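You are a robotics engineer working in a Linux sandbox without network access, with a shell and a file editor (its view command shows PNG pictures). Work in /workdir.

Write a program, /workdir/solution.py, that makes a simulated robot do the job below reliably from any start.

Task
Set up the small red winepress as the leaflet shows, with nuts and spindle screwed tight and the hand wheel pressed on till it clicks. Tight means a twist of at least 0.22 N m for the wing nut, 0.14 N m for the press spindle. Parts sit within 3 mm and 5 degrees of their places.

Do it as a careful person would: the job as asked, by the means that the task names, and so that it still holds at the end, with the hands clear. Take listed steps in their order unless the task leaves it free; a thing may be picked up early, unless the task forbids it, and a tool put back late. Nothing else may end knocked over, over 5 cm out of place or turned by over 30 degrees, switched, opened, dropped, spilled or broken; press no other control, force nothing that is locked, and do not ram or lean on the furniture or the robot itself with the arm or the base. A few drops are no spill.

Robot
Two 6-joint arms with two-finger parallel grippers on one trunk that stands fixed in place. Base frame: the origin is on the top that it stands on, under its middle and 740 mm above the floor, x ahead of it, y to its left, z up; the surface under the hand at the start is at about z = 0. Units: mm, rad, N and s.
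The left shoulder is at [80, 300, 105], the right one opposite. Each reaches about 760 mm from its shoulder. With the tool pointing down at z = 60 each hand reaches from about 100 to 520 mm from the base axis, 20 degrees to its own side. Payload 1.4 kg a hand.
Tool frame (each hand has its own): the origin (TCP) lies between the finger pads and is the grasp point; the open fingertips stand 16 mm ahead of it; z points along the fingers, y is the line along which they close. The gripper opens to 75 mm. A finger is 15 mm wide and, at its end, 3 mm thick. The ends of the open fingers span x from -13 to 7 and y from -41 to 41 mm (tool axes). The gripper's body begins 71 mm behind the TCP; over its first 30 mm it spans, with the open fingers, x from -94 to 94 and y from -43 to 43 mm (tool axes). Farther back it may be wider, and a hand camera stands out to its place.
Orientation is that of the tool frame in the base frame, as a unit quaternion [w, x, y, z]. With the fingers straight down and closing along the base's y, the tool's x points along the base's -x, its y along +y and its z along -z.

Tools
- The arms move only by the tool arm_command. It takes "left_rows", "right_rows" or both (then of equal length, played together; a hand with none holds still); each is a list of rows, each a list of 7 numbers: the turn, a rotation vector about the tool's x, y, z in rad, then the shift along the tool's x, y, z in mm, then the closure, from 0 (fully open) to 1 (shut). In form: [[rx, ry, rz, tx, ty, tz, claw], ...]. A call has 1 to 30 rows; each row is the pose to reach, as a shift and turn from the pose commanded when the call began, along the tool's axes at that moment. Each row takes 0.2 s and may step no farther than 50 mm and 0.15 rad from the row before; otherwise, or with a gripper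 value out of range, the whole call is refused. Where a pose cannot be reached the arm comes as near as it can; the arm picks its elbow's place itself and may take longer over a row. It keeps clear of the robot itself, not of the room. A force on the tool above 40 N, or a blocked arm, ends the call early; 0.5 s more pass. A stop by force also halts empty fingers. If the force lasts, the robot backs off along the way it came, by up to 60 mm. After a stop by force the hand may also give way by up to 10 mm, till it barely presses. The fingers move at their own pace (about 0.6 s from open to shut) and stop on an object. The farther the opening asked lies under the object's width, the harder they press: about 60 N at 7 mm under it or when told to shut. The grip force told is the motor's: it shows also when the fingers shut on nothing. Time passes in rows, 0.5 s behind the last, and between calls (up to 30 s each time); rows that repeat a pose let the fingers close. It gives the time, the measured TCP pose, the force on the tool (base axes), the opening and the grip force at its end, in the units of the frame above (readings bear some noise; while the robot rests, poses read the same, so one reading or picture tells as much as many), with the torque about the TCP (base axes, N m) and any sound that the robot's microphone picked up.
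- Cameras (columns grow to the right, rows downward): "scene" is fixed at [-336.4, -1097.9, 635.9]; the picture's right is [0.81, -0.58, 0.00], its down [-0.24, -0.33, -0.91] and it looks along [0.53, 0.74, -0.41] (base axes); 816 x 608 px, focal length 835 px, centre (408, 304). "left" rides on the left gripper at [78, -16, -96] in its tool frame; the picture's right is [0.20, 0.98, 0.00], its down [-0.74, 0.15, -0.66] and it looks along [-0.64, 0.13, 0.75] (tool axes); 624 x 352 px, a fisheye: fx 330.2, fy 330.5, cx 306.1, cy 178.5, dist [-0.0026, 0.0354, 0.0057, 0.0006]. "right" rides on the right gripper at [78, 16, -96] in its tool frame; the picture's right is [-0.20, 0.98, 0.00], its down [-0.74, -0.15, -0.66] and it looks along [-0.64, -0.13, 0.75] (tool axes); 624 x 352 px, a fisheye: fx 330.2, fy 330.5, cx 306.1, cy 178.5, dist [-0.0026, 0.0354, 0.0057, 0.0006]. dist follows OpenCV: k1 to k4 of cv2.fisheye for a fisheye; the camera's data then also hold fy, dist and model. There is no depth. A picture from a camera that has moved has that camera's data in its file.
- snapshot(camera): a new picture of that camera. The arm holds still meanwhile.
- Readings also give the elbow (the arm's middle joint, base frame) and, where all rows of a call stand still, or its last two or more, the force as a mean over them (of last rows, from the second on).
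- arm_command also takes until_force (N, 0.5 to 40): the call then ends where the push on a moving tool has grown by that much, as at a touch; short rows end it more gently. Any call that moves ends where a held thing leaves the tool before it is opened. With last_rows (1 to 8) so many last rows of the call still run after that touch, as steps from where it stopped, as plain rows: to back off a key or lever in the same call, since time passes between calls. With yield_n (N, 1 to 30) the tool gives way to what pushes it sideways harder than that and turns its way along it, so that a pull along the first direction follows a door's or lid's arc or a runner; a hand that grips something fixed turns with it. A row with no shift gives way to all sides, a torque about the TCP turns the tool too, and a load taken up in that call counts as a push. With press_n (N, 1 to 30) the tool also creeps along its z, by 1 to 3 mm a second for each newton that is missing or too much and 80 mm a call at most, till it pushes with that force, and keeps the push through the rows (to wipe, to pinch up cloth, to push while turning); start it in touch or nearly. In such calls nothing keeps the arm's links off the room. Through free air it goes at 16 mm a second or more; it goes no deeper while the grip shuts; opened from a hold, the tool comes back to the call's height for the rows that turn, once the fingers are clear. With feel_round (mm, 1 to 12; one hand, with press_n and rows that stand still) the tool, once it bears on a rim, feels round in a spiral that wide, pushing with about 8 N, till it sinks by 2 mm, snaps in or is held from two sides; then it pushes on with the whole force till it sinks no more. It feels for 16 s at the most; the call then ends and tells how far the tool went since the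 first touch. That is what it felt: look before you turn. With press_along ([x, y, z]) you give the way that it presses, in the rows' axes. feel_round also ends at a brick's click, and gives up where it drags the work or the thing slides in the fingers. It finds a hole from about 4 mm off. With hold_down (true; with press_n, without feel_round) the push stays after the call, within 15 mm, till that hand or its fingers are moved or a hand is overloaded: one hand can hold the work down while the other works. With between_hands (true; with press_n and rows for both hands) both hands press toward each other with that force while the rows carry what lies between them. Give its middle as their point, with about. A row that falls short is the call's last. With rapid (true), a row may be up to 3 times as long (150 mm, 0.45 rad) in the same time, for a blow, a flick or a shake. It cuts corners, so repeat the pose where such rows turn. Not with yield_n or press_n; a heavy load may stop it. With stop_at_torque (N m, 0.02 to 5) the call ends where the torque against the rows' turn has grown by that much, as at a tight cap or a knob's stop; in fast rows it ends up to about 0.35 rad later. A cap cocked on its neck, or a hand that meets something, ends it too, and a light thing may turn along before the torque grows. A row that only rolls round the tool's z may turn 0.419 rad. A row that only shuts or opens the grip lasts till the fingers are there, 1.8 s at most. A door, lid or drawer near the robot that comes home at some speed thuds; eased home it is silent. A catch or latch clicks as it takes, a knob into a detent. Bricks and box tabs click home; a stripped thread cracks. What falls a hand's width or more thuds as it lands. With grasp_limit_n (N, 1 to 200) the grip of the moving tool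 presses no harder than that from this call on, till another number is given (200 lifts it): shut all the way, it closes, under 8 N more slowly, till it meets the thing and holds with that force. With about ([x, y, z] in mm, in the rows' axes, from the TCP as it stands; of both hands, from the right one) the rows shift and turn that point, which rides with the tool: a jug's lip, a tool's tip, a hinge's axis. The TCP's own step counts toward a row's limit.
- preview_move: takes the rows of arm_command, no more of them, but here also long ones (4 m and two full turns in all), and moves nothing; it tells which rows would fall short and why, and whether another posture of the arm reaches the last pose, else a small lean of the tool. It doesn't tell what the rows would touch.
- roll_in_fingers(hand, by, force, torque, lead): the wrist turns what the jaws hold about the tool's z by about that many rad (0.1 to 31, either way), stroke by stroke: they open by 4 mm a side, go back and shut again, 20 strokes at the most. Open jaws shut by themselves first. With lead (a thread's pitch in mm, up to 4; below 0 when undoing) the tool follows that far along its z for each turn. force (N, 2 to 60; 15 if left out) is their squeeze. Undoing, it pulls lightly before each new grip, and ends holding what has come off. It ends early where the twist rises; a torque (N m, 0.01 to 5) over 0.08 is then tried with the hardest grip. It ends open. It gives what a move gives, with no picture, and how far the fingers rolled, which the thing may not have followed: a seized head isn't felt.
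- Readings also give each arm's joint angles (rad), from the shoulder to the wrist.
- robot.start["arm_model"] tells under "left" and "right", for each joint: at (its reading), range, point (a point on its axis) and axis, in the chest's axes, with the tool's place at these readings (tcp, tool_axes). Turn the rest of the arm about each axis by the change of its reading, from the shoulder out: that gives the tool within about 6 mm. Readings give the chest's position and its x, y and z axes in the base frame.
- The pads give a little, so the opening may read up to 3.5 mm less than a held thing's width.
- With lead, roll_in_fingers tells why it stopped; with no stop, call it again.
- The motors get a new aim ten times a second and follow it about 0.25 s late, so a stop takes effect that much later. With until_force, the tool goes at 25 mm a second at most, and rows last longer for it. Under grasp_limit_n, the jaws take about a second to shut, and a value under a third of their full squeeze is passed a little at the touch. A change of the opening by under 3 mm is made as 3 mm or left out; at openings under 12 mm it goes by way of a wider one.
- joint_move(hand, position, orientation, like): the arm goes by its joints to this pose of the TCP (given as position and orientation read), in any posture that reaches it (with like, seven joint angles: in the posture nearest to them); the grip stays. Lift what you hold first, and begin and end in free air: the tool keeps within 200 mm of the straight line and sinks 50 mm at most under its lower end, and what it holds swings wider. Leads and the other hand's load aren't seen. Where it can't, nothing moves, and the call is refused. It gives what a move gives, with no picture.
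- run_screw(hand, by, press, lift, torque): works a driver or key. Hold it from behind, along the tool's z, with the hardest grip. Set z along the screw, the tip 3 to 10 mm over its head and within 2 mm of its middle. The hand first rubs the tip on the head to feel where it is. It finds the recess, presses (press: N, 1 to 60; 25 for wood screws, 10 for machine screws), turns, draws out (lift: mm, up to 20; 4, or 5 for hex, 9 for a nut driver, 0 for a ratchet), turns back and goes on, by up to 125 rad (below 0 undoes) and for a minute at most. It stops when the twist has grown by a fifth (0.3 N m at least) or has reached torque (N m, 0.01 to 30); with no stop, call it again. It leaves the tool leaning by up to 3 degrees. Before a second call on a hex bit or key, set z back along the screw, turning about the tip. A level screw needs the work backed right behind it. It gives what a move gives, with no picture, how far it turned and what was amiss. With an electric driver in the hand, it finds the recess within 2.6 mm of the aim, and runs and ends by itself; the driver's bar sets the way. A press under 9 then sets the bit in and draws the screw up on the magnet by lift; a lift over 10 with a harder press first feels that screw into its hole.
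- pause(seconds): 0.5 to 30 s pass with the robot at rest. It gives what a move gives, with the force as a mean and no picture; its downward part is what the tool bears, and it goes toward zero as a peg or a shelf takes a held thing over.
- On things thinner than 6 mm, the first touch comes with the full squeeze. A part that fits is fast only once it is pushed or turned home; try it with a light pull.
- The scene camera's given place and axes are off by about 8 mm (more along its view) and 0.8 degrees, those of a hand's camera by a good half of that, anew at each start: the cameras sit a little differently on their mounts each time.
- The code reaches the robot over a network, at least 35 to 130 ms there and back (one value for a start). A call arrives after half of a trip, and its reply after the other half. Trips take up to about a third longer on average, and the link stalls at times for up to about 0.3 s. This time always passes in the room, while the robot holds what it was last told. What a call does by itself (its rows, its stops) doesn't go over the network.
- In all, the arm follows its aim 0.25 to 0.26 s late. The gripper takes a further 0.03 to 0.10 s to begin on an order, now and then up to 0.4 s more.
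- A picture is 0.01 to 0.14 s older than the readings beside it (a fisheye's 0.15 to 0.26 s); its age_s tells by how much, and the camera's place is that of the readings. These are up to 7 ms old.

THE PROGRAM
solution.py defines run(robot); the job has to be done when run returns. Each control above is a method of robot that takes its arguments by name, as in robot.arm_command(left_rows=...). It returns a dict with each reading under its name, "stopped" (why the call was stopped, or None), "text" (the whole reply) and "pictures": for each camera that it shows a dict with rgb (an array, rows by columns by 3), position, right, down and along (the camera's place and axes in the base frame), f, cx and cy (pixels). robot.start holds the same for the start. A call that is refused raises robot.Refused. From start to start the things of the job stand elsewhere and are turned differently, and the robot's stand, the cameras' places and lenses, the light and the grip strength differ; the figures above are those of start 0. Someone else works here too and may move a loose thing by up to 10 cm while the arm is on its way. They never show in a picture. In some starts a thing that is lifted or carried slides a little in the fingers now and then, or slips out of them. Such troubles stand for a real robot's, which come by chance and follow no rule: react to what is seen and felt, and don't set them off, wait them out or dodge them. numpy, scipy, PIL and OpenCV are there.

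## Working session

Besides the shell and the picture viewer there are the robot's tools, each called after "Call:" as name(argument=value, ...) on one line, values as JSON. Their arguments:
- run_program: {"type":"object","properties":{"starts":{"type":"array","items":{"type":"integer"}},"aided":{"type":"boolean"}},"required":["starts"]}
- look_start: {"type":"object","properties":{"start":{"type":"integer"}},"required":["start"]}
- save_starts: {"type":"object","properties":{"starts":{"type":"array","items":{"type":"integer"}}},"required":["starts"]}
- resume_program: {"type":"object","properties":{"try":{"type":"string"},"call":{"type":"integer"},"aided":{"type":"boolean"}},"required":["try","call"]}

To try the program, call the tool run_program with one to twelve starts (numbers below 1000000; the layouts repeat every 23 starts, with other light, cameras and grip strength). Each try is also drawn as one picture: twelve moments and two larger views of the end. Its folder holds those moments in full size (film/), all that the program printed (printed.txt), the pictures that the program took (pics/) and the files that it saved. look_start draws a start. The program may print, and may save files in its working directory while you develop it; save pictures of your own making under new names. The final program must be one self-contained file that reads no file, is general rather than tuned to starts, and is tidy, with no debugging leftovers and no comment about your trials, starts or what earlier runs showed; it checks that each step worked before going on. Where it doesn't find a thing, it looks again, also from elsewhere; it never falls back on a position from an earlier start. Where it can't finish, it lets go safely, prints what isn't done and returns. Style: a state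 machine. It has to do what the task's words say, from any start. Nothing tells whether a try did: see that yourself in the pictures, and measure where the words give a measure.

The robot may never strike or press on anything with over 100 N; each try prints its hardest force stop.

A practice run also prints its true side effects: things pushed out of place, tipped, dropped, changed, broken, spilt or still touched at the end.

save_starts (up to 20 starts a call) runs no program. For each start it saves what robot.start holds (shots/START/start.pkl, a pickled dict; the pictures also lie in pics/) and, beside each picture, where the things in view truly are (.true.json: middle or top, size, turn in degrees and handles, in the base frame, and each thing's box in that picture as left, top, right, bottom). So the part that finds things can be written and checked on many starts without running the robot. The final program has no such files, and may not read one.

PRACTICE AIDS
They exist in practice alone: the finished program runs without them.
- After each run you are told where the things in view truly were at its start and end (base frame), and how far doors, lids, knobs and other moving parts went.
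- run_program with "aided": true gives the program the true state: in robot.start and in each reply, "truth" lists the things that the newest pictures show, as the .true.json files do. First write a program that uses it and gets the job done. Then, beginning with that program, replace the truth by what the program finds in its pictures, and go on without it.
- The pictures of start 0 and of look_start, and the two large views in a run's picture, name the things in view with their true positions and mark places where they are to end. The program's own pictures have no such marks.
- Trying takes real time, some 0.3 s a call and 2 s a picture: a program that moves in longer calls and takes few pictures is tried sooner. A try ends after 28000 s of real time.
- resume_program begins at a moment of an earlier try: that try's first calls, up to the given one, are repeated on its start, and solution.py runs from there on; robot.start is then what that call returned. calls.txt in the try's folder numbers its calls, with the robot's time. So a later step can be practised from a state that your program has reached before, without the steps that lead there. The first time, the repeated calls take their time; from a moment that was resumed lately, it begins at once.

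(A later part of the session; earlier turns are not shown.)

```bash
            arm.send(arm.lead_for(arm.tool.joints_for(self.screwed(angles) @ self.held[0])), **options)
        finally:
            self.thing.put(self.screwed(self.held_at - self.bearing) @ self.held[1], ON_THREAD, self.thing.parent)

    def run_down(self):
        """A whole stroke, unless the part comes snug on the way."""
        stroke = self.held_at - self.low
        try:
            angles = np.linspace(0, stroke, int(stroke / 0.1) + 2)
            self.turn_through(np.r_[angles[1:], stroke], stop_at_torque=self.thread.snug)
        except Trouble:
            if "torque" not in str(self.arm.reply["stopped"]):
                raise
            self.snug = True
        self.snug |= self.arm.twist > self.thread.snug

    def tighten(self):
        """Turns on in small steps, and tells whether the twist has reached its mark."""
        arm, opening, twists = self.arm, self.arm.opening, []
        for angle in np.arange(self.held_at - self.bearing, self.held_at - self.low + 0.05, 5 * DEG)[1:]:
            self.turn_through(angle - np.array([2, 0, 0]) * DEG)
            twists.append(arm.twist)
            if len(twists) > 1 and twists[-1] > self.thread.tight and twists[-2] > 0.7 * self.thread.tight:
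                return True
            if abs(arm.opening - opening) > 2:
                break
        self.snug = max(twists, default=1) > 0.6 * self.thread.snug
        return False

    def let_go(self):
        self.arm.relax()
        self.arm.grip(self.thread.opening)
        self.arm.fix_aim()
        self.hand.withdraw()
E
cat > src/90_job.py <<'E'
# ---------------------------------------------------------------------------
# The job, as a state machine
# ---------------------------------------------------------------------------

PATIENCE = 12
MOST_STROKES = 70


class State(enum.Enum):
    SURVEY = "survey"
    CHOOSE = "choose"
    SEARCH = "search"
    DRAG = "drag"
    FETCH = "fetch"
    SET_DOWN = "set_down"
    INSERT = "insert"
    CHECK = "check"
    GRIP_THREAD = "grip_thread"
    RUN_DOWN = "run_down"
    TIGHTEN = "tighten"
    CLICK = "click"
    ADVANCE = "advance"
    RECOVER = "recover"
    FINISH = "finish"
    DONE = "done"


class Job:
    """Each state is a method that does its work, checks it and returns the next state."""

    def __init__(self, robot):
        self.scene = Scene(robot)
        self.hands = [Hand(self.scene, arm) for arm in self.scene.arms]
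        self.planner = Planner(self.scene, self.hands)
        self.todo = {kind: list(part.seats) for kind, part in PARTS.items()}
        self.kind = self.seat = self.thing = self.hand = self.plan = self.berth = self.screwing = None
        self.setbacks = 0

    def run(self, state=State.SURVEY):
        while state is not State.DONE:
            try:
                state = getattr(self, state.value)()
            except Trouble as trouble:
                print(f"{state.name}: {trouble}")
                state = State.RECOVER if state is not State.FINISH else State.DONE

    def use(self, hand):
        """Makes a hand the working one, with the other out of its way."""
        self.hand = hand
        for other in self.hands:
            if other is not hand:
                other.park()

    def setback(self, state):
        self.setbacks += 1
        return state if self.setbacks <= PATIENCE else State.FINISH

    def miss(self):
        """The thing isn't where it was taken to be."""
        self.thing.missed_at.append(self.thing.middle)
        self.thing.known = self.thing.seated = False
        return self.setback(State.SEARCH)

    def survey(self):
        self.scene.take_stock()
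        return State.CHOOSE if self.scene.press.known else self.setback(State.SURVEY)

    def choose(self):
        self.kind = next((kind for kind, seats in self.todo.items() if seats), None)
        if self.kind is None:
            return State.FINISH
        loose = [thing for thing in self.scene.all(self.kind) if not thing.seated]
        found = [thing for thing in loose if thing.known]
        self.thing = (found or loose)[0]
        if not found:
            return self.setback(State.SEARCH)
        seats = self.todo[self.kind]
        seats.insert(0, seats.pop(self.planner.hardest(self.thing, seats)))
        self.seat, self.plan = seats[0], self.planner.plan(found, seats[0])
        return State.FETCH if self.plan else self.setback(State.DRAG)

    def search(self):
        """Looks round the place where the thing was last, and then over the whole table."""
        thing = self.thing
        if thing.missed_at:
            place = thing.missed_at[-1] * [1, 1, 0]
            self.use(min(self.hands, key=lambda hand: norm(place - hand.arm.base)))
            top = TopView(self.hand.look_round(place), place[:2] + [[-200], [200]])
            if self.scene.locate(thing, top, RESTS[thing.kind]):
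                return State.CHOOSE
        self.use(self.hands[0])
        top = TopView([picture for hand in self.hands for picture in hand.look_everywhere()], AREA)
        if self.scene.locate(thing, top, RESTS[thing.kind]):
            return State.CHOOSE
        self.setbacks += 3
        return State.CHOOSE

    def drag(self):
        drag = self.planner.drag(self.thing)
        if drag is None:
            print(f"The {self.kind} is out of reach.")
            return State.FINISH
        self.use(drag[0])
        self.hand.drag(self.thing, *drag[1:])
        return self.miss()

    def fetch(self):
        plan = self.plan
        self.thing = plan.thing
        self.use(plan.hand)
        if not self.hand.approach(plan.thing, plan.twin, plan.hold):
            return self.miss()
        self.hand.take(plan.thing, plan.twin, plan.hold)
        return State.INSERT if plan.spot is None else State.SET_DOWN

    def set_down(self):
        spot, self.plan.spot = self.plan.spot, None
        self.hand.set_down(self.planner.spot_for_load(self.hand) if spot is None else spot)
        self.hand.withdraw()
        return self.setback(State.CHOOSE) if self.hand.inspect(self.thing, MOVED_ON_TABLE) else self.miss()

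    def insert(self):
        self.berth = self.planner.berth_for_load(self.hand, self.seat)
        if self.berth is None:
            return State.SET_DOWN
        self.hand.insert(self.berth)
        self.hand.let_go(self.berth.base)
        self.thing.seated = True
        return State.CHECK

    def check(self):
        """Looks whether the part that was let go sits as it should."""
        thing, part = self.thing, PARTS[self.kind]
        self.hand.withdraw()
        fastened_later = self.kind in THREADS or self.kind == "wheel"
        if not self.hand.inspect(thing, 2 * LET_GO, None if fastened_later else self.berth.pose(key(0))):
            return self.miss()
        aside, above, lean = self.berth.offset(thing)
        if aside > 2.5 or lean > 4.5 * DEG or above > (part.rim - 1 if fastened_later else 2.5):
            thing.seated = False
            raise Trouble(f"the {self.kind} is {aside:.1f} mm beside its seat, {above:.1f} mm above it "
                          f"and leans by {lean / DEG:.0f} degrees")
        if not fastened_later:
            return State.ADVANCE
        self.screwing = None
        return State.CLICK if self.kind == "wheel" else State.GRIP_THREAD

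    def grip_thread(self):
        if self.screwing is None:
            self.screwing = Screwing(self.thing, *self.planner.window(self.thing))
            self.use(self.screwing.hand)
        if self.screwing.strokes > MOST_STROKES:
            self.screwing.let_go()
            return State.FINISH
        self.screwing.take_hold()
        return State.TIGHTEN if self.screwing.snug else State.RUN_DOWN

    def run_down(self):
        self.screwing.run_down()
        if self.screwing.snug:
            return State.TIGHTEN
        self.hand.arm.relax()
        return State.GRIP_THREAD

    def tighten(self):
        if not self.screwing.tighten():
            self.hand.arm.relax()
            return State.GRIP_THREAD
        self.screwing.let_go()
        self.hand.inspect(self.thing, 3 * ON_THREAD)
        return State.ADVANCE

    def click(self):
        hand, thumb = self.planner.thumb(self.thing)
        self.use(hand)
        clicked = hand.press(self.thing, thumb)
        hand.inspect(self.thing, 2 * LET_GO, self.berth.pose(key(0)))
        if not clicked:
            raise Trouble("the wheel didn't click")
        return State.ADVANCE

    def advance(self):
        self.todo[self.kind].pop(0)
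        self.setbacks, self.thing = 0, None
        return State.CHOOSE

    def recover(self):
        """Gets the working hand clear after a trouble, and goes back to the step that has to be redone."""
        if self.setback(State.RECOVER) is State.FINISH:
            return State.FINISH
        if self.hand is None:
            return State.SURVEY
        hand, arm, thing = self.hand, self.hand.arm, self.thing
        lost = arm.held and not hand.has_load()
        if lost:
            thing.put(thing.pose, LET_GO)
            thing.known, arm.held = False, None
            arm.friction.expect_load(0)
        if arm.claw == 1 and not arm.held:
            arm.grip(arm.opening + 15)
        hand.withdraw()
        arm.fix_aim()
        if lost:
            return self.miss()
        if arm.held:
            return State.SET_DOWN if self.setbacks % 2 == 0 else State.INSERT
        return State.CHECK if thing and thing.seated else State.CHOOSE

    def finish(self):
        """Lays down what is still held, takes the hands clear and tells what isn't done."""
        left = [kind for kind, seats in self.todo.items() if seats]
        print("Not done: " + ", ".join(left) + "." if left else "The winepress is set up.")
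        for hand in self.hands:
            if hand.arm.held:
                hand.set_down(self.planner.spot_for_load(hand))
            if self.scene.bench:
                hand.park()
        return State.DONE


def run(robot):
    Job(robot).run()
E
sed -i 's/^    def __init__(self, scene, arm):\n        self.scene, self.arm = scene, arm//' src/75_paths.py
cat > dev/t18.py <<'E'
exec(open('/workdir/dev/load.py').read())
for run in sys.argv[1:]:
    sc=restore(f'/workdir/v/{run}.scene');pil=[Hand(sc,a) for a in sc.arms];pl=Planner(sc,pil);out=[];t0=time.time()
    for kind,part in PARTS.items():
        seats=list(part.seats)
        while seats:
            things=[t for t in sc.all(kind) if not t.seated];seat=seats.pop(pl.hardest(things[0],seats))
            for it in range(4):
                t1=time.time();p=pl.plan(things,seat)
                if p is None:
                    t=things[0];d=pl.drag(t);out.append(f'{kind[:4]} NONE(end {len(pl.endings(things[0],seat))})'+(f' drag {d[0].arm.hand[0]} {norm(d[2]):.0f} p{np.arccos(-d[1][2,2])/DEG:.0f}' if d else ' NODRAG'))
                    if not d: break
                    t.put(shift(*d[2])@t.pose,ON_TABLE);continue
                t=p.thing;out.append(f'{kind[:2]} {p.hand.arm.hand[0]}{p.hold.pitch/DEG:.0f}{"w" if p.hold.width==26 else ""} {p.cost:.1f}'+('' if p.spot is None else '>>')+(f' ({time.time()-t1:.0f}s)' if time.time()-t1>5 else ''))
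                if p.spot is None: break
                t.put(p.spot,ON_TABLE)
            b=sc.one(part.base)
            if kind in THREADS:
                t.put(b.pose@seat@shift(z=part.course[-1,2]),ON_TABLE,b);w=pl.window(t);out.append(f'WIN {w[0].arm.hand[0]} p{np.arccos(-w[1][0][2,2])/DEG:.0f} {(w[3]-w[2])/DEG:.0f}')
            t.put(b.pose@seat,ON_TABLE,b);t.seated=True
    h,T=pl.thumb(t);web=apply(t.pose,WEB_TOP*UP);q=h.arm.tool.joints_for(shift(*web)@T);bend=-jacobian(h.arm.tool.frames(q),web)[...,2]/STIFFNESS
    out.append(f'THUMB {h.arm.hand[0]} p{np.arccos(-T[2,2])/DEG:.0f} az{heading(T[:,2])/DEG:.0f} F{(CLICK_FORCES*(joint_room(q+CLICK_FORCES[:,None]*bend)>0.01)).max()} {bend*30}')
    print(run,f'{time.time()-t0:.0f}s',sc.press.pose[:2,3],', '.join(out),flush=True)
E
export OMP_NUM_THREADS=1 OPENBLAS_NUM_THREADS=1
(python3 dev/t17.py 008_start1 008_start13 008_start14 014_start2 014_start15 >/dev/null; python3 dev/t18.py 008_start1 008_start13 008_start14 014_start2 014_start15) > /tmp/a.txt 2>&1 & (python3 dev/t17.py 008_start10 008_start21 008_start40 014_start6 >/dev/null;  python3 dev/t18.py 008_start10 008_start21 008_start40 014_start6) > /tmp/b.txt 2>&1; wait; cat /tmp/a.txt /tmp/b.txt
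```

```text
008_start1 21s [339.71 235.2 ] be l0 0.8, ri l15 2.2, pa l20 2.4, st l25w 1.2, st l45 2.8, st l35 3.1, st l5w 2.2, st l20 1.9, st l25 1.6, st l25 1.8, st l20 2.1, ho l40 3.7, pl l45 1.9, yo l-35 4.0, nu r70 1.7, WIN l p45 130, nu r120 1.3>>, nu l65 1.5, WIN l p30 120, sp l95 0.5>>, sp l70 1.0, WIN l p45 120, wh l30 1.9, THUMB l p55 az30 F48.0 [-0.    0.1   0.12  0.28  0.28  0.  ]
008_start13 35s [345.47 243.89] be l0 0.9, ri l20 2.3, pa l10 2.5, st l25w 1.3, st l45 2.9, st l35 2.9, st l5w 2.0, st l20 1.8, st l25 1.5, st l25 1.7, st l20 1.9, hoop NONE(end 41) drag l 130 p45, ho l30 3.3, pl l25 1.3, yo l-35 3.9, nu r-90 0.4>>, nu r70 1.3, WIN l p40 130, nu r100 0.6>>, nu l65 1.8, WIN l p30 120, spin NONE(end 9) drag l 130 p25, sp r90 0.4>>, sp l65 1.0, WIN l p40 120, wh l45 3.0, THUMB l p55 az30 F48.0 [0.   0.1  0.13 0.29 0.27 0.  ]
008_start14 32s [348.27 243.28] be l10 1.0, ri l20 2.3, pa l30 3.1, st l25w 1.3, st l45 3.0, st l35 3.4, st l5w 2.4, st l20 1.8, st l25 1.8, st l25 1.8, st l20 2.4, ho l40 3.7, pl l25 1.3, yo l-35 4.3, nut NONE(end 15) drag r 130 p25, nu r70 4.5, WIN l p45 130, nut NONE(end 11) drag r 130 p45, nu r115 1.0>>, nu l70 1.7, WIN l p35 120, sp l70 1.6, WIN l p45 120, wh l30 2.0, THUMB l p55 az-50 F48.0 [ 0.    0.1   0.13  0.32 -0.25 -0.  ]
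014_start2 22s [352.64 239.44] be l10 1.0, ri l15 2.2, pa r45 3.8, st l25w 1.3, st l40 2.7, st l45 3.0, st l25 2.5, st l20 2.0, st l25 1.7, st l25 1.9, st l20 2.3, ho l45 4.1, pl l30 1.3, yo l40 6.0, nu r70 1.4, WIN l p35 120, nu r-85 1.0>>, nu l65 1.5, WIN l p35 120, sp r-85 2.6>>, sp l70 1.2, WIN l p50 120, wh l30 2.0, THUMB l p60 az30 F48.0 [-0.    0.1   0.13  0.3   0.29 -0.  ]
014_start15 27s [354.8  236.21] be l0 0.9, ri l15 2.2, pa l20 2.3, st l25w 1.3, st l45 2.9, st l35 3.3, st l25 2.4, st l20 1.9, st l25 1.6, st l30 1.8, st l20 2.4, ho l45 4.2, pl l30 1.3, yo l0 0.4>>, yo r45 4.2, nu l-90 0.4>>, nu l65 1.5, WIN l p45 125, nu l-90 0.6>>, nu l65 1.5, WIN l p35 120, sp r125 2.7>>, sp l70 1.3, WIN l p50 120, wh l30 2.0, THUMB l p60 az30 F48.0 [-0.    0.1   0.13  0.31  0.29 -0.  ]
008_start10 27s [ 355.53 -111.33] be r10 1.1, ri l20 2.2, pa r25 2.4, st r35w 2.9, st r35w 1.6, st l10 0.8>>, st r25 1.8, st l25 1.9, st l40w 5.1, st l40w 5.4, st r45w 4.1, st r45w 4.2, ho l30 3.4, pl r30 1.3, yo l40 2.8, nu r90 0.6>>, nu r70 1.4, WIN r p35 120, nu r-125 1.6>>, nu r65 1.8, WIN l p55 130, sp r-55 0.8>>, sp l60 1.1, WIN r p45 120, wh r30 2.1, THUMB r p55 az80 F48.0 [ 0.    0.12  0.12  0.26  0.28 -0.  ]
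008_start21 27s [ 342.73 -160.49] be r-15 1.1, ri r20 2.2, pa r5 2.5, st r45 3.1, st r30w 1.3, st l35 1.8, st l10w 0.6>>, st r20 1.7, st l45 2.8, st l45w 4.8, st l35 2.4, st r45w 4.0, ho l35 3.5, pl r25 1.2, yo r30 2.9, nu r70 1.5, WIN r p25 120, nu r105 0.7>>, nu l70 1.4, WIN r p40 130, sp r-90 0.8>>, sp r65 1.0, WIN r p40 120, wh r30 1.9, THUMB r p55 az70 F48.0 [0.   0.1  0.12 0.28 0.27 0.  ]
008_start40 26s [ 346.48 -115.8 ] be r10 1.1, ri l20 2.2, pa r10 2.4, st r35w 2.5, st r35w 1.7, st l30 1.8, st r45 2.6, st r35 3.1, st r50 2.4, st l30 2.2, st r50w 4.2, ho l30 3.4, pl r25 1.3, yo r30 2.6, nu r90 0.6>>, nu r70 1.4, WIN r p40 130, nu r95 0.9>>, nu l70 1.5, WIN r p45 130, sp r-80 0.4>>, sp r65 1.0, WIN r p55 130, wh r30 1.9, THUMB r p50 az-10 F48.0 [ 0.    0.12  0.12  0.29 -0.23 -0.  ]
014_start6 26s [ 350.18 -160.39] be r20 1.1, ri l25 2.4, pa r5 2.6, st r45 3.1, st r30w 1.3, st l35 1.8, st r25w 0.7>>, st r25 1.8, st l45 2.8, st l45w 4.8, st l35 2.6, st r45w 4.0, ho r30 3.5, pl r25 1.2, yo l45 3.1, nu r70 1.8, WIN r p30 120, nu r-130 3.4>>, nu r65 1.6, WIN r p40 130, sp r-80 0.4>>, sp r65 1.0, WIN r p40 120, wh r30 2.0, THUMB r p55 az70 F48.0 [0.   0.11 0.12 0.28 0.27 0.  ]
```

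```bash
cd /workdir && ls && wc -l src/*.py dev/*.py && cat build.sh && cat src/90_job.py
```

```text
__pycache__
build.sh
dev
pics
runs
sheet.py
shots
solution.py
src
start0
v
   162 src/10_geometry.py
   242 src/20_shapes.py
   151 src/30_belief.py
   234 src/40_vision.py
   233 src/50_search.py
   166 src/60_arm.py
   188 src/70_scene.py
   131 src/75_paths.py
   116 src/78_parts.py
   212 src/80_plans.py
   291 src/85_hands.py
   222 src/90_job.py
    67 dev/ba.py
    41 dev/base.py
    30 dev/base0.py
    36 dev/dbg.py
    14 dev/e1.py
    15 dev/e10.py
    28 dev/e2.py
    11 dev/e3.py
    43 dev/e4.py
     2 dev/e5.py
    39 dev/e6.py
    14 dev/e7.py
    10 dev/e8.py
     7 dev/e9.py
     3 dev/env.py
    16 dev/keep.py
    60 dev/kin.py
    31 dev/kin0.py
    99 dev/lib6.py
    49 dev/load.py
    12 dev/ov.py
    21 dev/rec.py
    50 dev/shapes0.py
    22 dev/t1.py
    32 dev/t10.py
    19 dev/t11.py
    21 dev/t12.py
     7 dev/t12b.py
    14 dev/t13.py
    12 dev/t14.py
     7 dev/t15.py
    16 dev/t16.py
    19 dev/t17.py
    23 dev/t18.py
     9 dev/t19.py
    18 dev/t2.py
    12 dev/t20.py
    21 dev/t21.py
    17 dev/t22.py
    12 dev/t23.py
    22 dev/t24.py
    37 dev/t3.py
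    26 dev/t4.py
    29 dev/t5.py
    19 dev/t6.py
    90 dev/vis.py
    19 dev/vz.py
  3569 total
#!/bin/bash
# ./build.sh            -> final program ; ./build.sh dev/x.py ... -> with dev tails
cd /workdir
out=${OUT:-solution.py}
: > $out
first=1
for f in src/*.py "$@"; do
  [ $first = 1 ] || printf '\n\n' >> $out
  first=0
  cat $f >> $out
done
python3 -m py_compile $out && wc -l $out
# ---------------------------------------------------------------------------
# The job, as a state machine
# ---------------------------------------------------------------------------

PATIENCE = 12
MOST_STROKES = 70


class State(enum.Enum):
    SURVEY = "survey"
    CHOOSE = "choose"
    SEARCH = "search"
    DRAG = "drag"
    FETCH = "fetch"
    SET_DOWN = "set_down"
    INSERT = "insert"
    CHECK = "check"
    GRIP_THREAD = "grip_thread"
    RUN_DOWN = "run_down"
    TIGHTEN = "tighten"
    CLICK = "click"
    ADVANCE = "advance"
    RECOVER = "recover"
    FINISH = "finish"
    DONE = "done"


class Job:
    """Each state is a method that does its work, checks it and returns the next state."""

    def __init__(self, robot):
        self.scene = Scene(robot)
        self.hands = [Hand(self.scene, arm) for arm in self.scene.arms]
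        self.planner = Planner(self.scene, self.hands)
        self.todo = {kind: list(part.seats) for kind, part in PARTS.items()}
        self.kind = self.seat = self.thing = self.hand = self.plan = self.berth = self.screwing = None
        self.setbacks = 0

    def run(self, state=State.SURVEY):
        while state is not State.DONE:
            try:
                state = getattr(self, state.value)()
            except Trouble as trouble:
                print(f"{state.name}: {trouble}")
                state = State.RECOVER if state is not State.FINISH else State.DONE

    def use(self, hand):
        """Makes a hand the working one, with the other out of its way."""
        self.hand = hand
        for other in self.hands:
            if other is not hand:
                other.park()

    def setback(self, state):
        self.setbacks += 1
        return state if self.setbacks <= PATIENCE else State.FINISH

    def miss(self):
        """The thing isn't where it was taken to be."""
        self.thing.missed_at.append(self.thing.middle)
        self.thing.known = self.thing.seated = False
        return self.setback(State.SEARCH)

    def survey(self):
        self.scene.take_stock()
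        return State.CHOOSE if self.scene.press.known else self.setback(State.SURVEY)

    def choose(self):
        self.kind = next((kind for kind, seats in self.todo.items() if seats), None)
        if self.kind is None:
            return State.FINISH
        loose = [thing for thing in self.scene.all(self.kind) if not thing.seated]
        found = [thing for thing in loose if thing.known]
        self.thing = (found or loose)[0]
        if not found:
            return self.setback(State.SEARCH)
        seats = self.todo[self.kind]
        seats.insert(0, seats.pop(self.planner.hardest(self.thing, seats)))
        self.seat, self.plan = seats[0], self.planner.plan(found, seats[0])
        return State.FETCH if self.plan else self.setback(State.DRAG)

    def search(self):
        """Looks round the place where the thing was last, and then over the whole table."""
        thing = self.thing
        if thing.missed_at:
            place = thing.missed_at[-1] * [1, 1, 0]
            self.use(min(self.hands, key=lambda hand: norm(place - hand.arm.base)))
            top = TopView(self.hand.look_round(place), place[:2] + [[-200], [200]])
            if self.scene.locate(thing, top, RESTS[thing.kind]):
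                return State.CHOOSE
        self.use(self.hands[0])
        top = TopView([picture for hand in self.hands for picture in hand.look_everywhere()], AREA)
        if self.scene.locate(thing, top, RESTS[thing.kind]):
            return State.CHOOSE
        self.setbacks += 3
        return State.CHOOSE

    def drag(self):
        drag = self.planner.drag(self.thing)
        if drag is None:
            print(f"The {self.kind} is out of reach.")
            return State.FINISH
        self.use(drag[0])
        self.hand.drag(self.thing, *drag[1:])
        return self.miss()

    def fetch(self):
        plan = self.plan
        self.thing = plan.thing
        self.use(plan.hand)
        if not self.hand.approach(plan.thing, plan.twin, plan.hold):
            return self.miss()
        self.hand.take(plan.thing, plan.twin, plan.hold)
        return State.INSERT if plan.spot is None else State.SET_DOWN

    def set_down(self):
        spot, self.plan.spot = self.plan.spot, None
        self.hand.set_down(self.planner.spot_for_load(self.hand) if spot is None else spot)
        self.hand.withdraw()
        return self.setback(State.CHOOSE) if self.hand.inspect(self.thing, MOVED_ON_TABLE) else self.miss()

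    def insert(self):
        self.berth = self.planner.berth_for_load(self.hand, self.seat)
        if self.berth is None:
            return State.SET_DOWN
        self.hand.insert(self.berth)
        self.hand.let_go(self.berth.base)
        self.thing.seated = True
        return State.CHECK

    def check(self):
        """Looks whether the part that was let go sits as it should."""
        thing, part = self.thing, PARTS[self.kind]
        self.hand.withdraw()
        fastened_later = self.kind in THREADS or self.kind == "wheel"
        if not self.hand.inspect(thing, 2 * LET_GO, None if fastened_later else self.berth.pose(key(0))):
            return self.miss()
        aside, above, lean = self.berth.offset(thing)
        if aside > 2.5 or lean > 4.5 * DEG or above > (part.rim - 1 if fastened_later else 2.5):
            thing.seated = False
            raise Trouble(f"the {self.kind} is {aside:.1f} mm beside its seat, {above:.1f} mm above it "
                          f"and leans by {lean / DEG:.0f} degrees")
        if not fastened_later:
            return State.ADVANCE
        self.screwing = None
        return State.CLICK if self.kind == "wheel" else State.GRIP_THREAD

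    def grip_thread(self):
        if self.screwing is None:
            self.screwing = Screwing(self.thing, *self.planner.window(self.thing))
            self.use(self.screwing.hand)
        if self.screwing.strokes > MOST_STROKES:
            self.screwing.let_go()
            return State.FINISH
        self.screwing.take_hold()
        return State.TIGHTEN if self.screwing.snug else State.RUN_DOWN

    def run_down(self):
        self.screwing.run_down()
        if self.screwing.snug:
            return State.TIGHTEN
        self.hand.arm.relax()
        return State.GRIP_THREAD

    def tighten(self):
        if not self.screwing.tighten():
            self.hand.arm.relax()
            return State.GRIP_THREAD
        self.screwing.let_go()
        self.hand.inspect(self.thing, 3 * ON_THREAD)
        return State.ADVANCE

    def click(self):
        hand, thumb = self.planner.thumb(self.thing)
        self.use(hand)
        clicked = hand.press(self.thing, thumb)
        hand.inspect(self.thing, 2 * LET_GO, self.berth.pose(key(0)))
        if not clicked:
            raise Trouble("the wheel didn't click")
        return State.ADVANCE

    def advance(self):
        self.todo[self.kind].pop(0)
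        self.setbacks, self.thing = 0, None
        return State.CHOOSE

    def recover(self):
        """Gets the working hand clear after a trouble, and goes back to the step that has to be redone."""
        if self.setback(State.RECOVER) is State.FINISH:
            return State.FINISH
        if self.hand is None:
            return State.SURVEY
        hand, arm, thing = self.hand, self.hand.arm, self.thing
        lost = arm.held and not hand.has_load()
        if lost:
            thing.put(thing.pose, LET_GO)
            thing.known, arm.held = False, None
            arm.friction.expect_load(0)
        if arm.claw == 1 and not arm.held:
            arm.grip(arm.opening + 15)
        hand.withdraw()
        arm.fix_aim()
        if lost:
            return self.miss()
        if arm.held:
            return State.SET_DOWN if self.setbacks % 2 == 0 else State.INSERT
        return State.CHECK if thing and thing.seated else State.CHOOSE

    def finish(self):
        """Lays down what is still held, takes the hands clear and tells what isn't done."""
        left = [kind for kind, seats in self.todo.items() if seats]
        print("Not done: " + ", ".join(left) + "." if left else "The winepress is set up.")
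        for hand in self.hands:
            if hand.arm.held:
                hand.set_down(self.planner.spot_for_load(hand))
            if self.scene.bench:
                hand.park()
        return State.DONE


def run(robot):
    Job(robot).run()
```

```bash
cd /workdir && cat src/85_hands.py
```

```text
# ---------------------------------------------------------------------------
# What one hand does: taking, fitting, screwing, pressing and letting go
# ---------------------------------------------------------------------------

MOVED_ON_TABLE = np.array([5, 5, 0.2, 0.002, 0.002, 0.1])
IN_HAND = np.array([0.3, 0.15, 0.3, 0.004, 0.004, 0.006])
SLID_IN_HAND = np.array([2.5, 0.5, 2.5, 0.02, 0.08, 0.03])
LET_GO = np.array([1, 1, 1, 0.015, 0.015, 0.025])
ON_THREAD = np.array([0.2, 0.2, 0.3, 0.003, 0.003, 0.03])
CONVINCING = 0.6
ROW_STEP = np.array([2.2, 2.2, 2.2, 0.03, 0.03, 0.09, 0.6, 0.6, 0.6])
AIMS = [key(0, 0.55 * np.sqrt(k) * np.array([np.cos(2.4 * k), np.sin(2.4 * k)])) for k in range(12)]


def bearing(pose):
    return heading(pose[:3, 1]) - np.pi / 2


class Hand(Pilot):
    def __init__(self, scene, arm):
        super().__init__(scene, arm)
        self.hold = None

    @property
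    def pinch(self):
        return self.arm.pose @ inv(self.hold.pose) @ self.hold.pinch

    def move_to(self, pose, speed=8, free=True):
        self.arm.follow(within_limits(self.arm.straight(pose), 0.015), speed, free)

    def settle_at(self, pose, tolerance, speed=8, point=(0, 0, 0)):
        """Moves to a pose, and again while the friction leaves a point of the tool off it."""
        for _ in range(3):
            self.move_to(pose, speed)
            if norm((apply(self.arm.pose, point) - apply(pose, point)) * [1, 1, 0.5]) < tolerance:
                break

    def withdraw(self):
        path = self.way_out(self.arm.q)
        if len(path) > 1:
            self.run(path[1:])

    def inspect(self, thing, doubt, instead=None):
        """Tells whether a picture, from here or else from elsewhere, shows the thing where it is taken to be."""
        sights = []
        while self.scene.examine(self.arm, thing, doubt, instead=instead) < CONVINCING:
            sights.append(unit(thing.middle - self.arm.eye.pose[:3, 3]))
            q = self.viewpoint(thing.middle, 190, 50, sights) if len(sights) < 3 else None
            if q is None:
                return False
            self.travel(q)
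        return True

    def look_round(self, point):
        """Pictures of the table round a point, from several sides."""
        pictures = []
        self.arm.grip(FULL_OPENING)
        for pitch in (75, 60, 60):
            q = self.viewpoint(point, 290, pitch, [unit(point - picture.eye.pose[:3, 3]) for picture in pictures])
            if q is not None:
                self.travel(q)
                pictures.append(self.arm.still_picture())
        return pictures

    def look_everywhere(self):
        pictures = []
        for q, opening in zip(mirrored(SURVEY, self.arm.side), SURVEY_OPENINGS):
            if self.room(q[None], FULL_OPENING)[0] > WIDE - 6:
                self.arm.grip(opening)
                self.travel(q)
                pictures.append(self.arm.still_picture())
        self.park()
        return pictures

    def approach(self, thing, twin, hold):
        """Goes down to a thing with open fingers, unless the pictures on the way show that it is gone."""
        arm = self.arm
        grasp = thing.pose @ twin @ hold.pose
        top = apply(thing.pose, thing.shape.ends.reshape(-1, 3))[:, 2].max()
        arm.grip(hold.opening)
        self.travel(arm.tool.joints_for(shift(z=top + 40 - grasp[2, 3]) @ grasp))
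        if self.scene.examine(arm, thing, MOVED_ON_TABLE) < CONVINCING * 0.8 ** len(thing.missed_at):
            return False
        self.move_to(shift(z=14) @ thing.pose @ twin @ hold.pose, 10)
        return self.scene.examine(arm, thing, MOVED_ON_TABLE / 3) > CONVINCING * 0.8 ** (1 + len(thing.missed_at))

    def take(self, thing, twin, hold):
        arm, part = self.arm, PARTS[thing.kind]
        pose = thing.pose @ twin
        self.settle_at(pose @ hold.pose, 1.5, 5)
        off = six_vector(inv(pose @ hold.pinch) @ arm.pose @ inv(hold.pose) @ hold.pinch)
        arm.relax()
        arm.grip(0, part.force)
        if not hold.width - 6 < arm.opening < hold.width + 3:
            opening = arm.opening
            arm.grip(hold.opening)
            raise Trouble(f"the fingers closed to {opening:.0f} mm on the {thing.kind}")
        self.hold, arm.held, thing.missed_at = hold, thing, []
        thing.put(self.pinch @ inv(hold.pinch @ motion(off * [1, 0, 1, 0, 1, 0])), IN_HAND, arm.tool, self.pinch)
        arm.friction.expect_load(0.6)
        self.move_to(shift(z=part.lift) @ arm.pose, 6)
        self.look_at_load()

    def has_load(self):
        return self.arm.opening > self.hold.width / 3

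    def look_at_load(self):
        if not self.has_load():
            raise Trouble(f"the {self.arm.held.kind} has slipped out of the fingers")
        return self.scene.examine(self.arm, self.arm.held, SLID_IN_HAND, self.pinch)

    def tool_pose(self, pose):
        """Where the tool is when its load has this pose."""
        return pose @ inv(self.arm.held.local.value)

    def guide(self, berth, start, keys):
        """Aims the load from one key to the next; the soft arm yields to what it touches."""
        keys = np.r_[[start], keys]
        counts = (np.abs(np.diff(keys, axis=0)) / ROW_STEP).max(1).astype(int) + 2
        rows = np.concatenate([np.linspace(a, b, n + 1)[1:] for a, b, n in zip(keys, keys[1:], counts)] + [keys[-1:]])
        push = np.c_[rows[:, 6:] @ berth.frame[:3, :3].T, np.zeros((len(rows), 3))]
        q = self.arm.tool.joints_for(self.tool_pose(berth.pose(rows)))
        self.arm.send(self.arm.lead_for(q, push, self.arm.held.local.value[:3, 3]))

    def line_up(self, berth, place):
        thing = self.arm.held
        self.move_to(self.tool_pose(berth.pose(place)), 4)
        self.look_at_load()
        self.settle_at(self.tool_pose(berth.pose(place)), 0.6, 3, thing.local.value[:3, 3])

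    def try_seat(self, berth, aim):
        """One try to get the load from above its seat to where it is let go."""
        thing = self.arm.held
        part = PARTS[thing.kind]
        last = part.entry[-1] + aim
        self.line_up(berth, last)
        if len(part.catch):
            self.guide(berth, last, part.catch + aim)
            if berth.offset(thing)[1] > part.rim - 1.5:
                return False
            last = part.catch[-1] + aim
        self.guide(berth, last, part.home + aim)
        aside, above, _ = berth.offset(thing)
        return above < part.course[-1, 2] + 2.2 and (part.rim is not None or aside < 1.4)

    def insert(self, berth):
        """Carries the load to its seat and tries, aiming a little differently each time, till it is in."""
        arm, part = self.arm, PARTS[self.arm.held.kind]
        self.travel(arm.tool.joints_for(self.tool_pose(berth.pose(part.entry[0]))))
        self.look_at_load()
        for place in part.entry[1:-1]:
            self.move_to(self.tool_pose(berth.pose(place)), 6)
        for aim in AIMS:
            if self.try_seat(berth, aim * (part.rim is not None)):
                return
            arm.relax()
            self.move_to(shift(z=max(2, part.entry[-1, 2] - berth.offset(arm.held)[1])) @ arm.pose, 4, False)
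        for place in part.entry[-2::-1]:
            self.move_to(self.tool_pose(berth.pose(place)), 6)
        raise Trouble(f"the {arm.held.kind} doesn't go into its seat")

    def set_down(self, spot):
        arm, thing = self.arm, self.arm.held
        self.travel(arm.tool.joints_for(self.tool_pose(shift(z=18) @ spot)))
        self.look_at_load()
        self.move_to(self.tool_pose(shift(z=-2) @ spot), 4, False)
        self.let_go(None)
        thing.put(shift(*(thing.pose - spot)[:2, 3]) @ spot, ON_TABLE)

    def let_go(self, parent):
        arm, thing = self.arm, self.arm.held
        arm.relax()
        thing.put(thing.pose, LET_GO, parent)
        arm.held = None
        arm.grip(min(FULL_OPENING, arm.opening + 9))
        arm.friction.expect_load(0)

    def drag(self, thing, hooked, pull):
        """Draws a thing over the table with the shut fingertips."""
        arm, before = self.arm, thing.middle
        arm.grip(0, 10)
        self.travel(arm.tool.joints_for(shift(z=25) @ hooked))
        self.scene.examine(arm, thing, MOVED_ON_TABLE)
        hooked = shift(*(thing.middle - before)[:2]) @ hooked
        self.settle_at(hooked, 2, 5)
        self.move_to(shift(*pull + 8 * unit(pull)) @ hooked, 6, False)
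        arm.relax()
        self.move_to(shift(*25 * UP - 6 * unit(pull)) @ arm.pose, 6, False)
        thing.put(shift(*pull) @ thing.pose, ON_TABLE)

    def press(self, wheel, thumb):
        """Presses two fingertips on the wheel's web, harder and harder, and tells whether it clicked."""
        arm, clicked = self.arm, False
        arm.grip(THUMB_OPENING)
        self.travel(arm.tool.joints_for(shift(*apply(wheel.pose, (WEB_TOP + 14) * UP)) @ thumb))
        self.scene.examine(arm, wheel, LET_GO)
        pose = shift(*apply(wheel.pose, WEB_TOP * UP)) @ thumb
        self.settle_at(shift(z=8) @ pose, 1, 4)
        self.move_to(shift(z=-2) @ pose, 3, False)
        rows, forces = np.tile(arm.tool.joints_for(shift(z=-2) @ pose), (5, 1)), np.zeros(5)
        for force in CLICK_FORCES:
            forces = np.linspace(forces[-1], force, 6)[1:]
            arm.send(arm.lead_for(rows, np.outer(forces, [0, 0, -1, 0, 0, 0]), FINGER_EDGE))
            clicked = "click" in arm.reply["text"]
            if clicked or norm((arm.pose - pose)[:2, 3]) > 8:
                break
        arm.send(arm.lead_for(rows, np.outer(np.linspace(forces[-1], 0, 5), [0, 0, -1, 0, 0, 0]), FINGER_EDGE))
        self.move_to(shift(z=16) @ pose, 6, False)
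        return clicked


class Screwing:
    """Turns a part on its thread, stroke by stroke, between the bearings `high` and `low`."""

    def __init__(self, thing, hand, grips, low, high):
        self.thing, self.hand, self.arm, self.thread = thing, hand, hand.arm, THREADS[thing.kind]
        self.grips, self.low, self.high = grips, low, high
        self.grip, self.strokes, self.snug = None, 0, False

    axis = property(lambda self: shift(*self.thing.pose[:3, 3]))
    bearing = property(lambda self: self.low + (bearing(self.arm.pose) - self.low + 0.6) % (2 * np.pi) - 0.6)

    def take_hold(self):
        """Goes back round the part with open fingers, and pinches it as far back as it allows."""
        arm, hand, thread = self.arm, self.hand, self.thread
        period = 2 * np.pi / len(thread.twins)
        yaw = heading(self.thing.pose[:, 0])
        starts = [self.high - (self.high - yaw - (pinch[1] - 90) * DEG) % period for pinch in thread.pinches]
        grip, start = int(np.argmax(starts)), max(starts)
        arm.grip(thread.opening)
        arm.fix_aim()
        if self.grip is None:
            hand.travel(arm.tool.joints_for(shift(z=20) @ self.axis @ turn(2, start) @ self.grips[grip]))
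        else:
            part = np.linspace(0, 1, 12)[1:]
            way = turn(2, self.bearing + part * (start - self.bearing)) @ between(*self.grips[[self.grip, grip]], part)
            arm.follow(arm.tool.joints_for(self.axis @ way), 42)
        if self.grip is None or self.strokes % 3 == 0 or self.snug:
            hand.scene.examine(arm, self.thing, 3 * ON_THREAD)
        pose = self.axis @ turn(2, start) @ self.grips[grip]
        if norm((arm.pose - pose)[:3, 3]) > 2.5:
            hand.settle_at(pose, 1.5)
        arm.relax()
        arm.grip(0)
        self.grip, self.strokes = grip, self.strokes + 1
        if not max(0.5, thread.pinches[grip][2] - 6) < arm.opening < thread.pinches[grip][2] + 4:
            raise Trouble(f"the fingers closed to {arm.opening:.0f} mm on the {self.thing.kind}")
        self.held_at, self.held = self.bearing, (arm.pose, self.thing.pose)

    def screwed(self, angles):
        """The motion of the part when it is turned on from where it was pinched."""
        origin = self.held[1][:3, 3]
        return shift(z=-angles * self.thread.lead / (2 * np.pi)) @ about(origin, turn(2, -angles))

    def turn_through(self, angles, **options):
        arm = self.arm
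        try:
            arm.send(arm.lead_for(arm.tool.joints_for(self.screwed(angles) @ self.held[0])), **options)
        finally:
            self.thing.put(self.screwed(self.held_at - self.bearing) @ self.held[1], ON_THREAD, self.thing.parent)

    def run_down(self):
        """A whole stroke, unless the part comes snug on the way."""
        stroke = self.held_at - self.low
        try:
            angles = np.linspace(0, stroke, int(stroke / 0.1) + 2)
            self.turn_through(np.r_[angles[1:], stroke], stop_at_torque=self.thread.snug)
        except Trouble:
            if "torque" not in str(self.arm.reply["stopped"]):
                raise
            self.snug = True
        self.snug |= self.arm.twist > self.thread.snug

    def tighten(self):
        """Turns on in small steps, and tells whether the twist has reached its mark."""
        arm, opening, twists = self.arm, self.arm.opening, []
        for angle in np.arange(self.held_at - self.bearing, self.held_at - self.low + 0.05, 5 * DEG)[1:]:
            self.turn_through(angle - np.array([2, 0, 0]) * DEG)
            twists.append(arm.twist)
            if len(twists) > 1 and twists[-1] > self.thread.tight and twists[-2] > 0.7 * self.thread.tight:
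                return True
            if abs(arm.opening - opening) > 2:
                break
        self.snug = max(twists, default=1) > 0.6 * self.thread.snug
        return False

    def let_go(self):
        self.arm.relax()
        self.arm.grip(self.thread.opening)
        self.arm.fix_aim()
        self.hand.withdraw()
```

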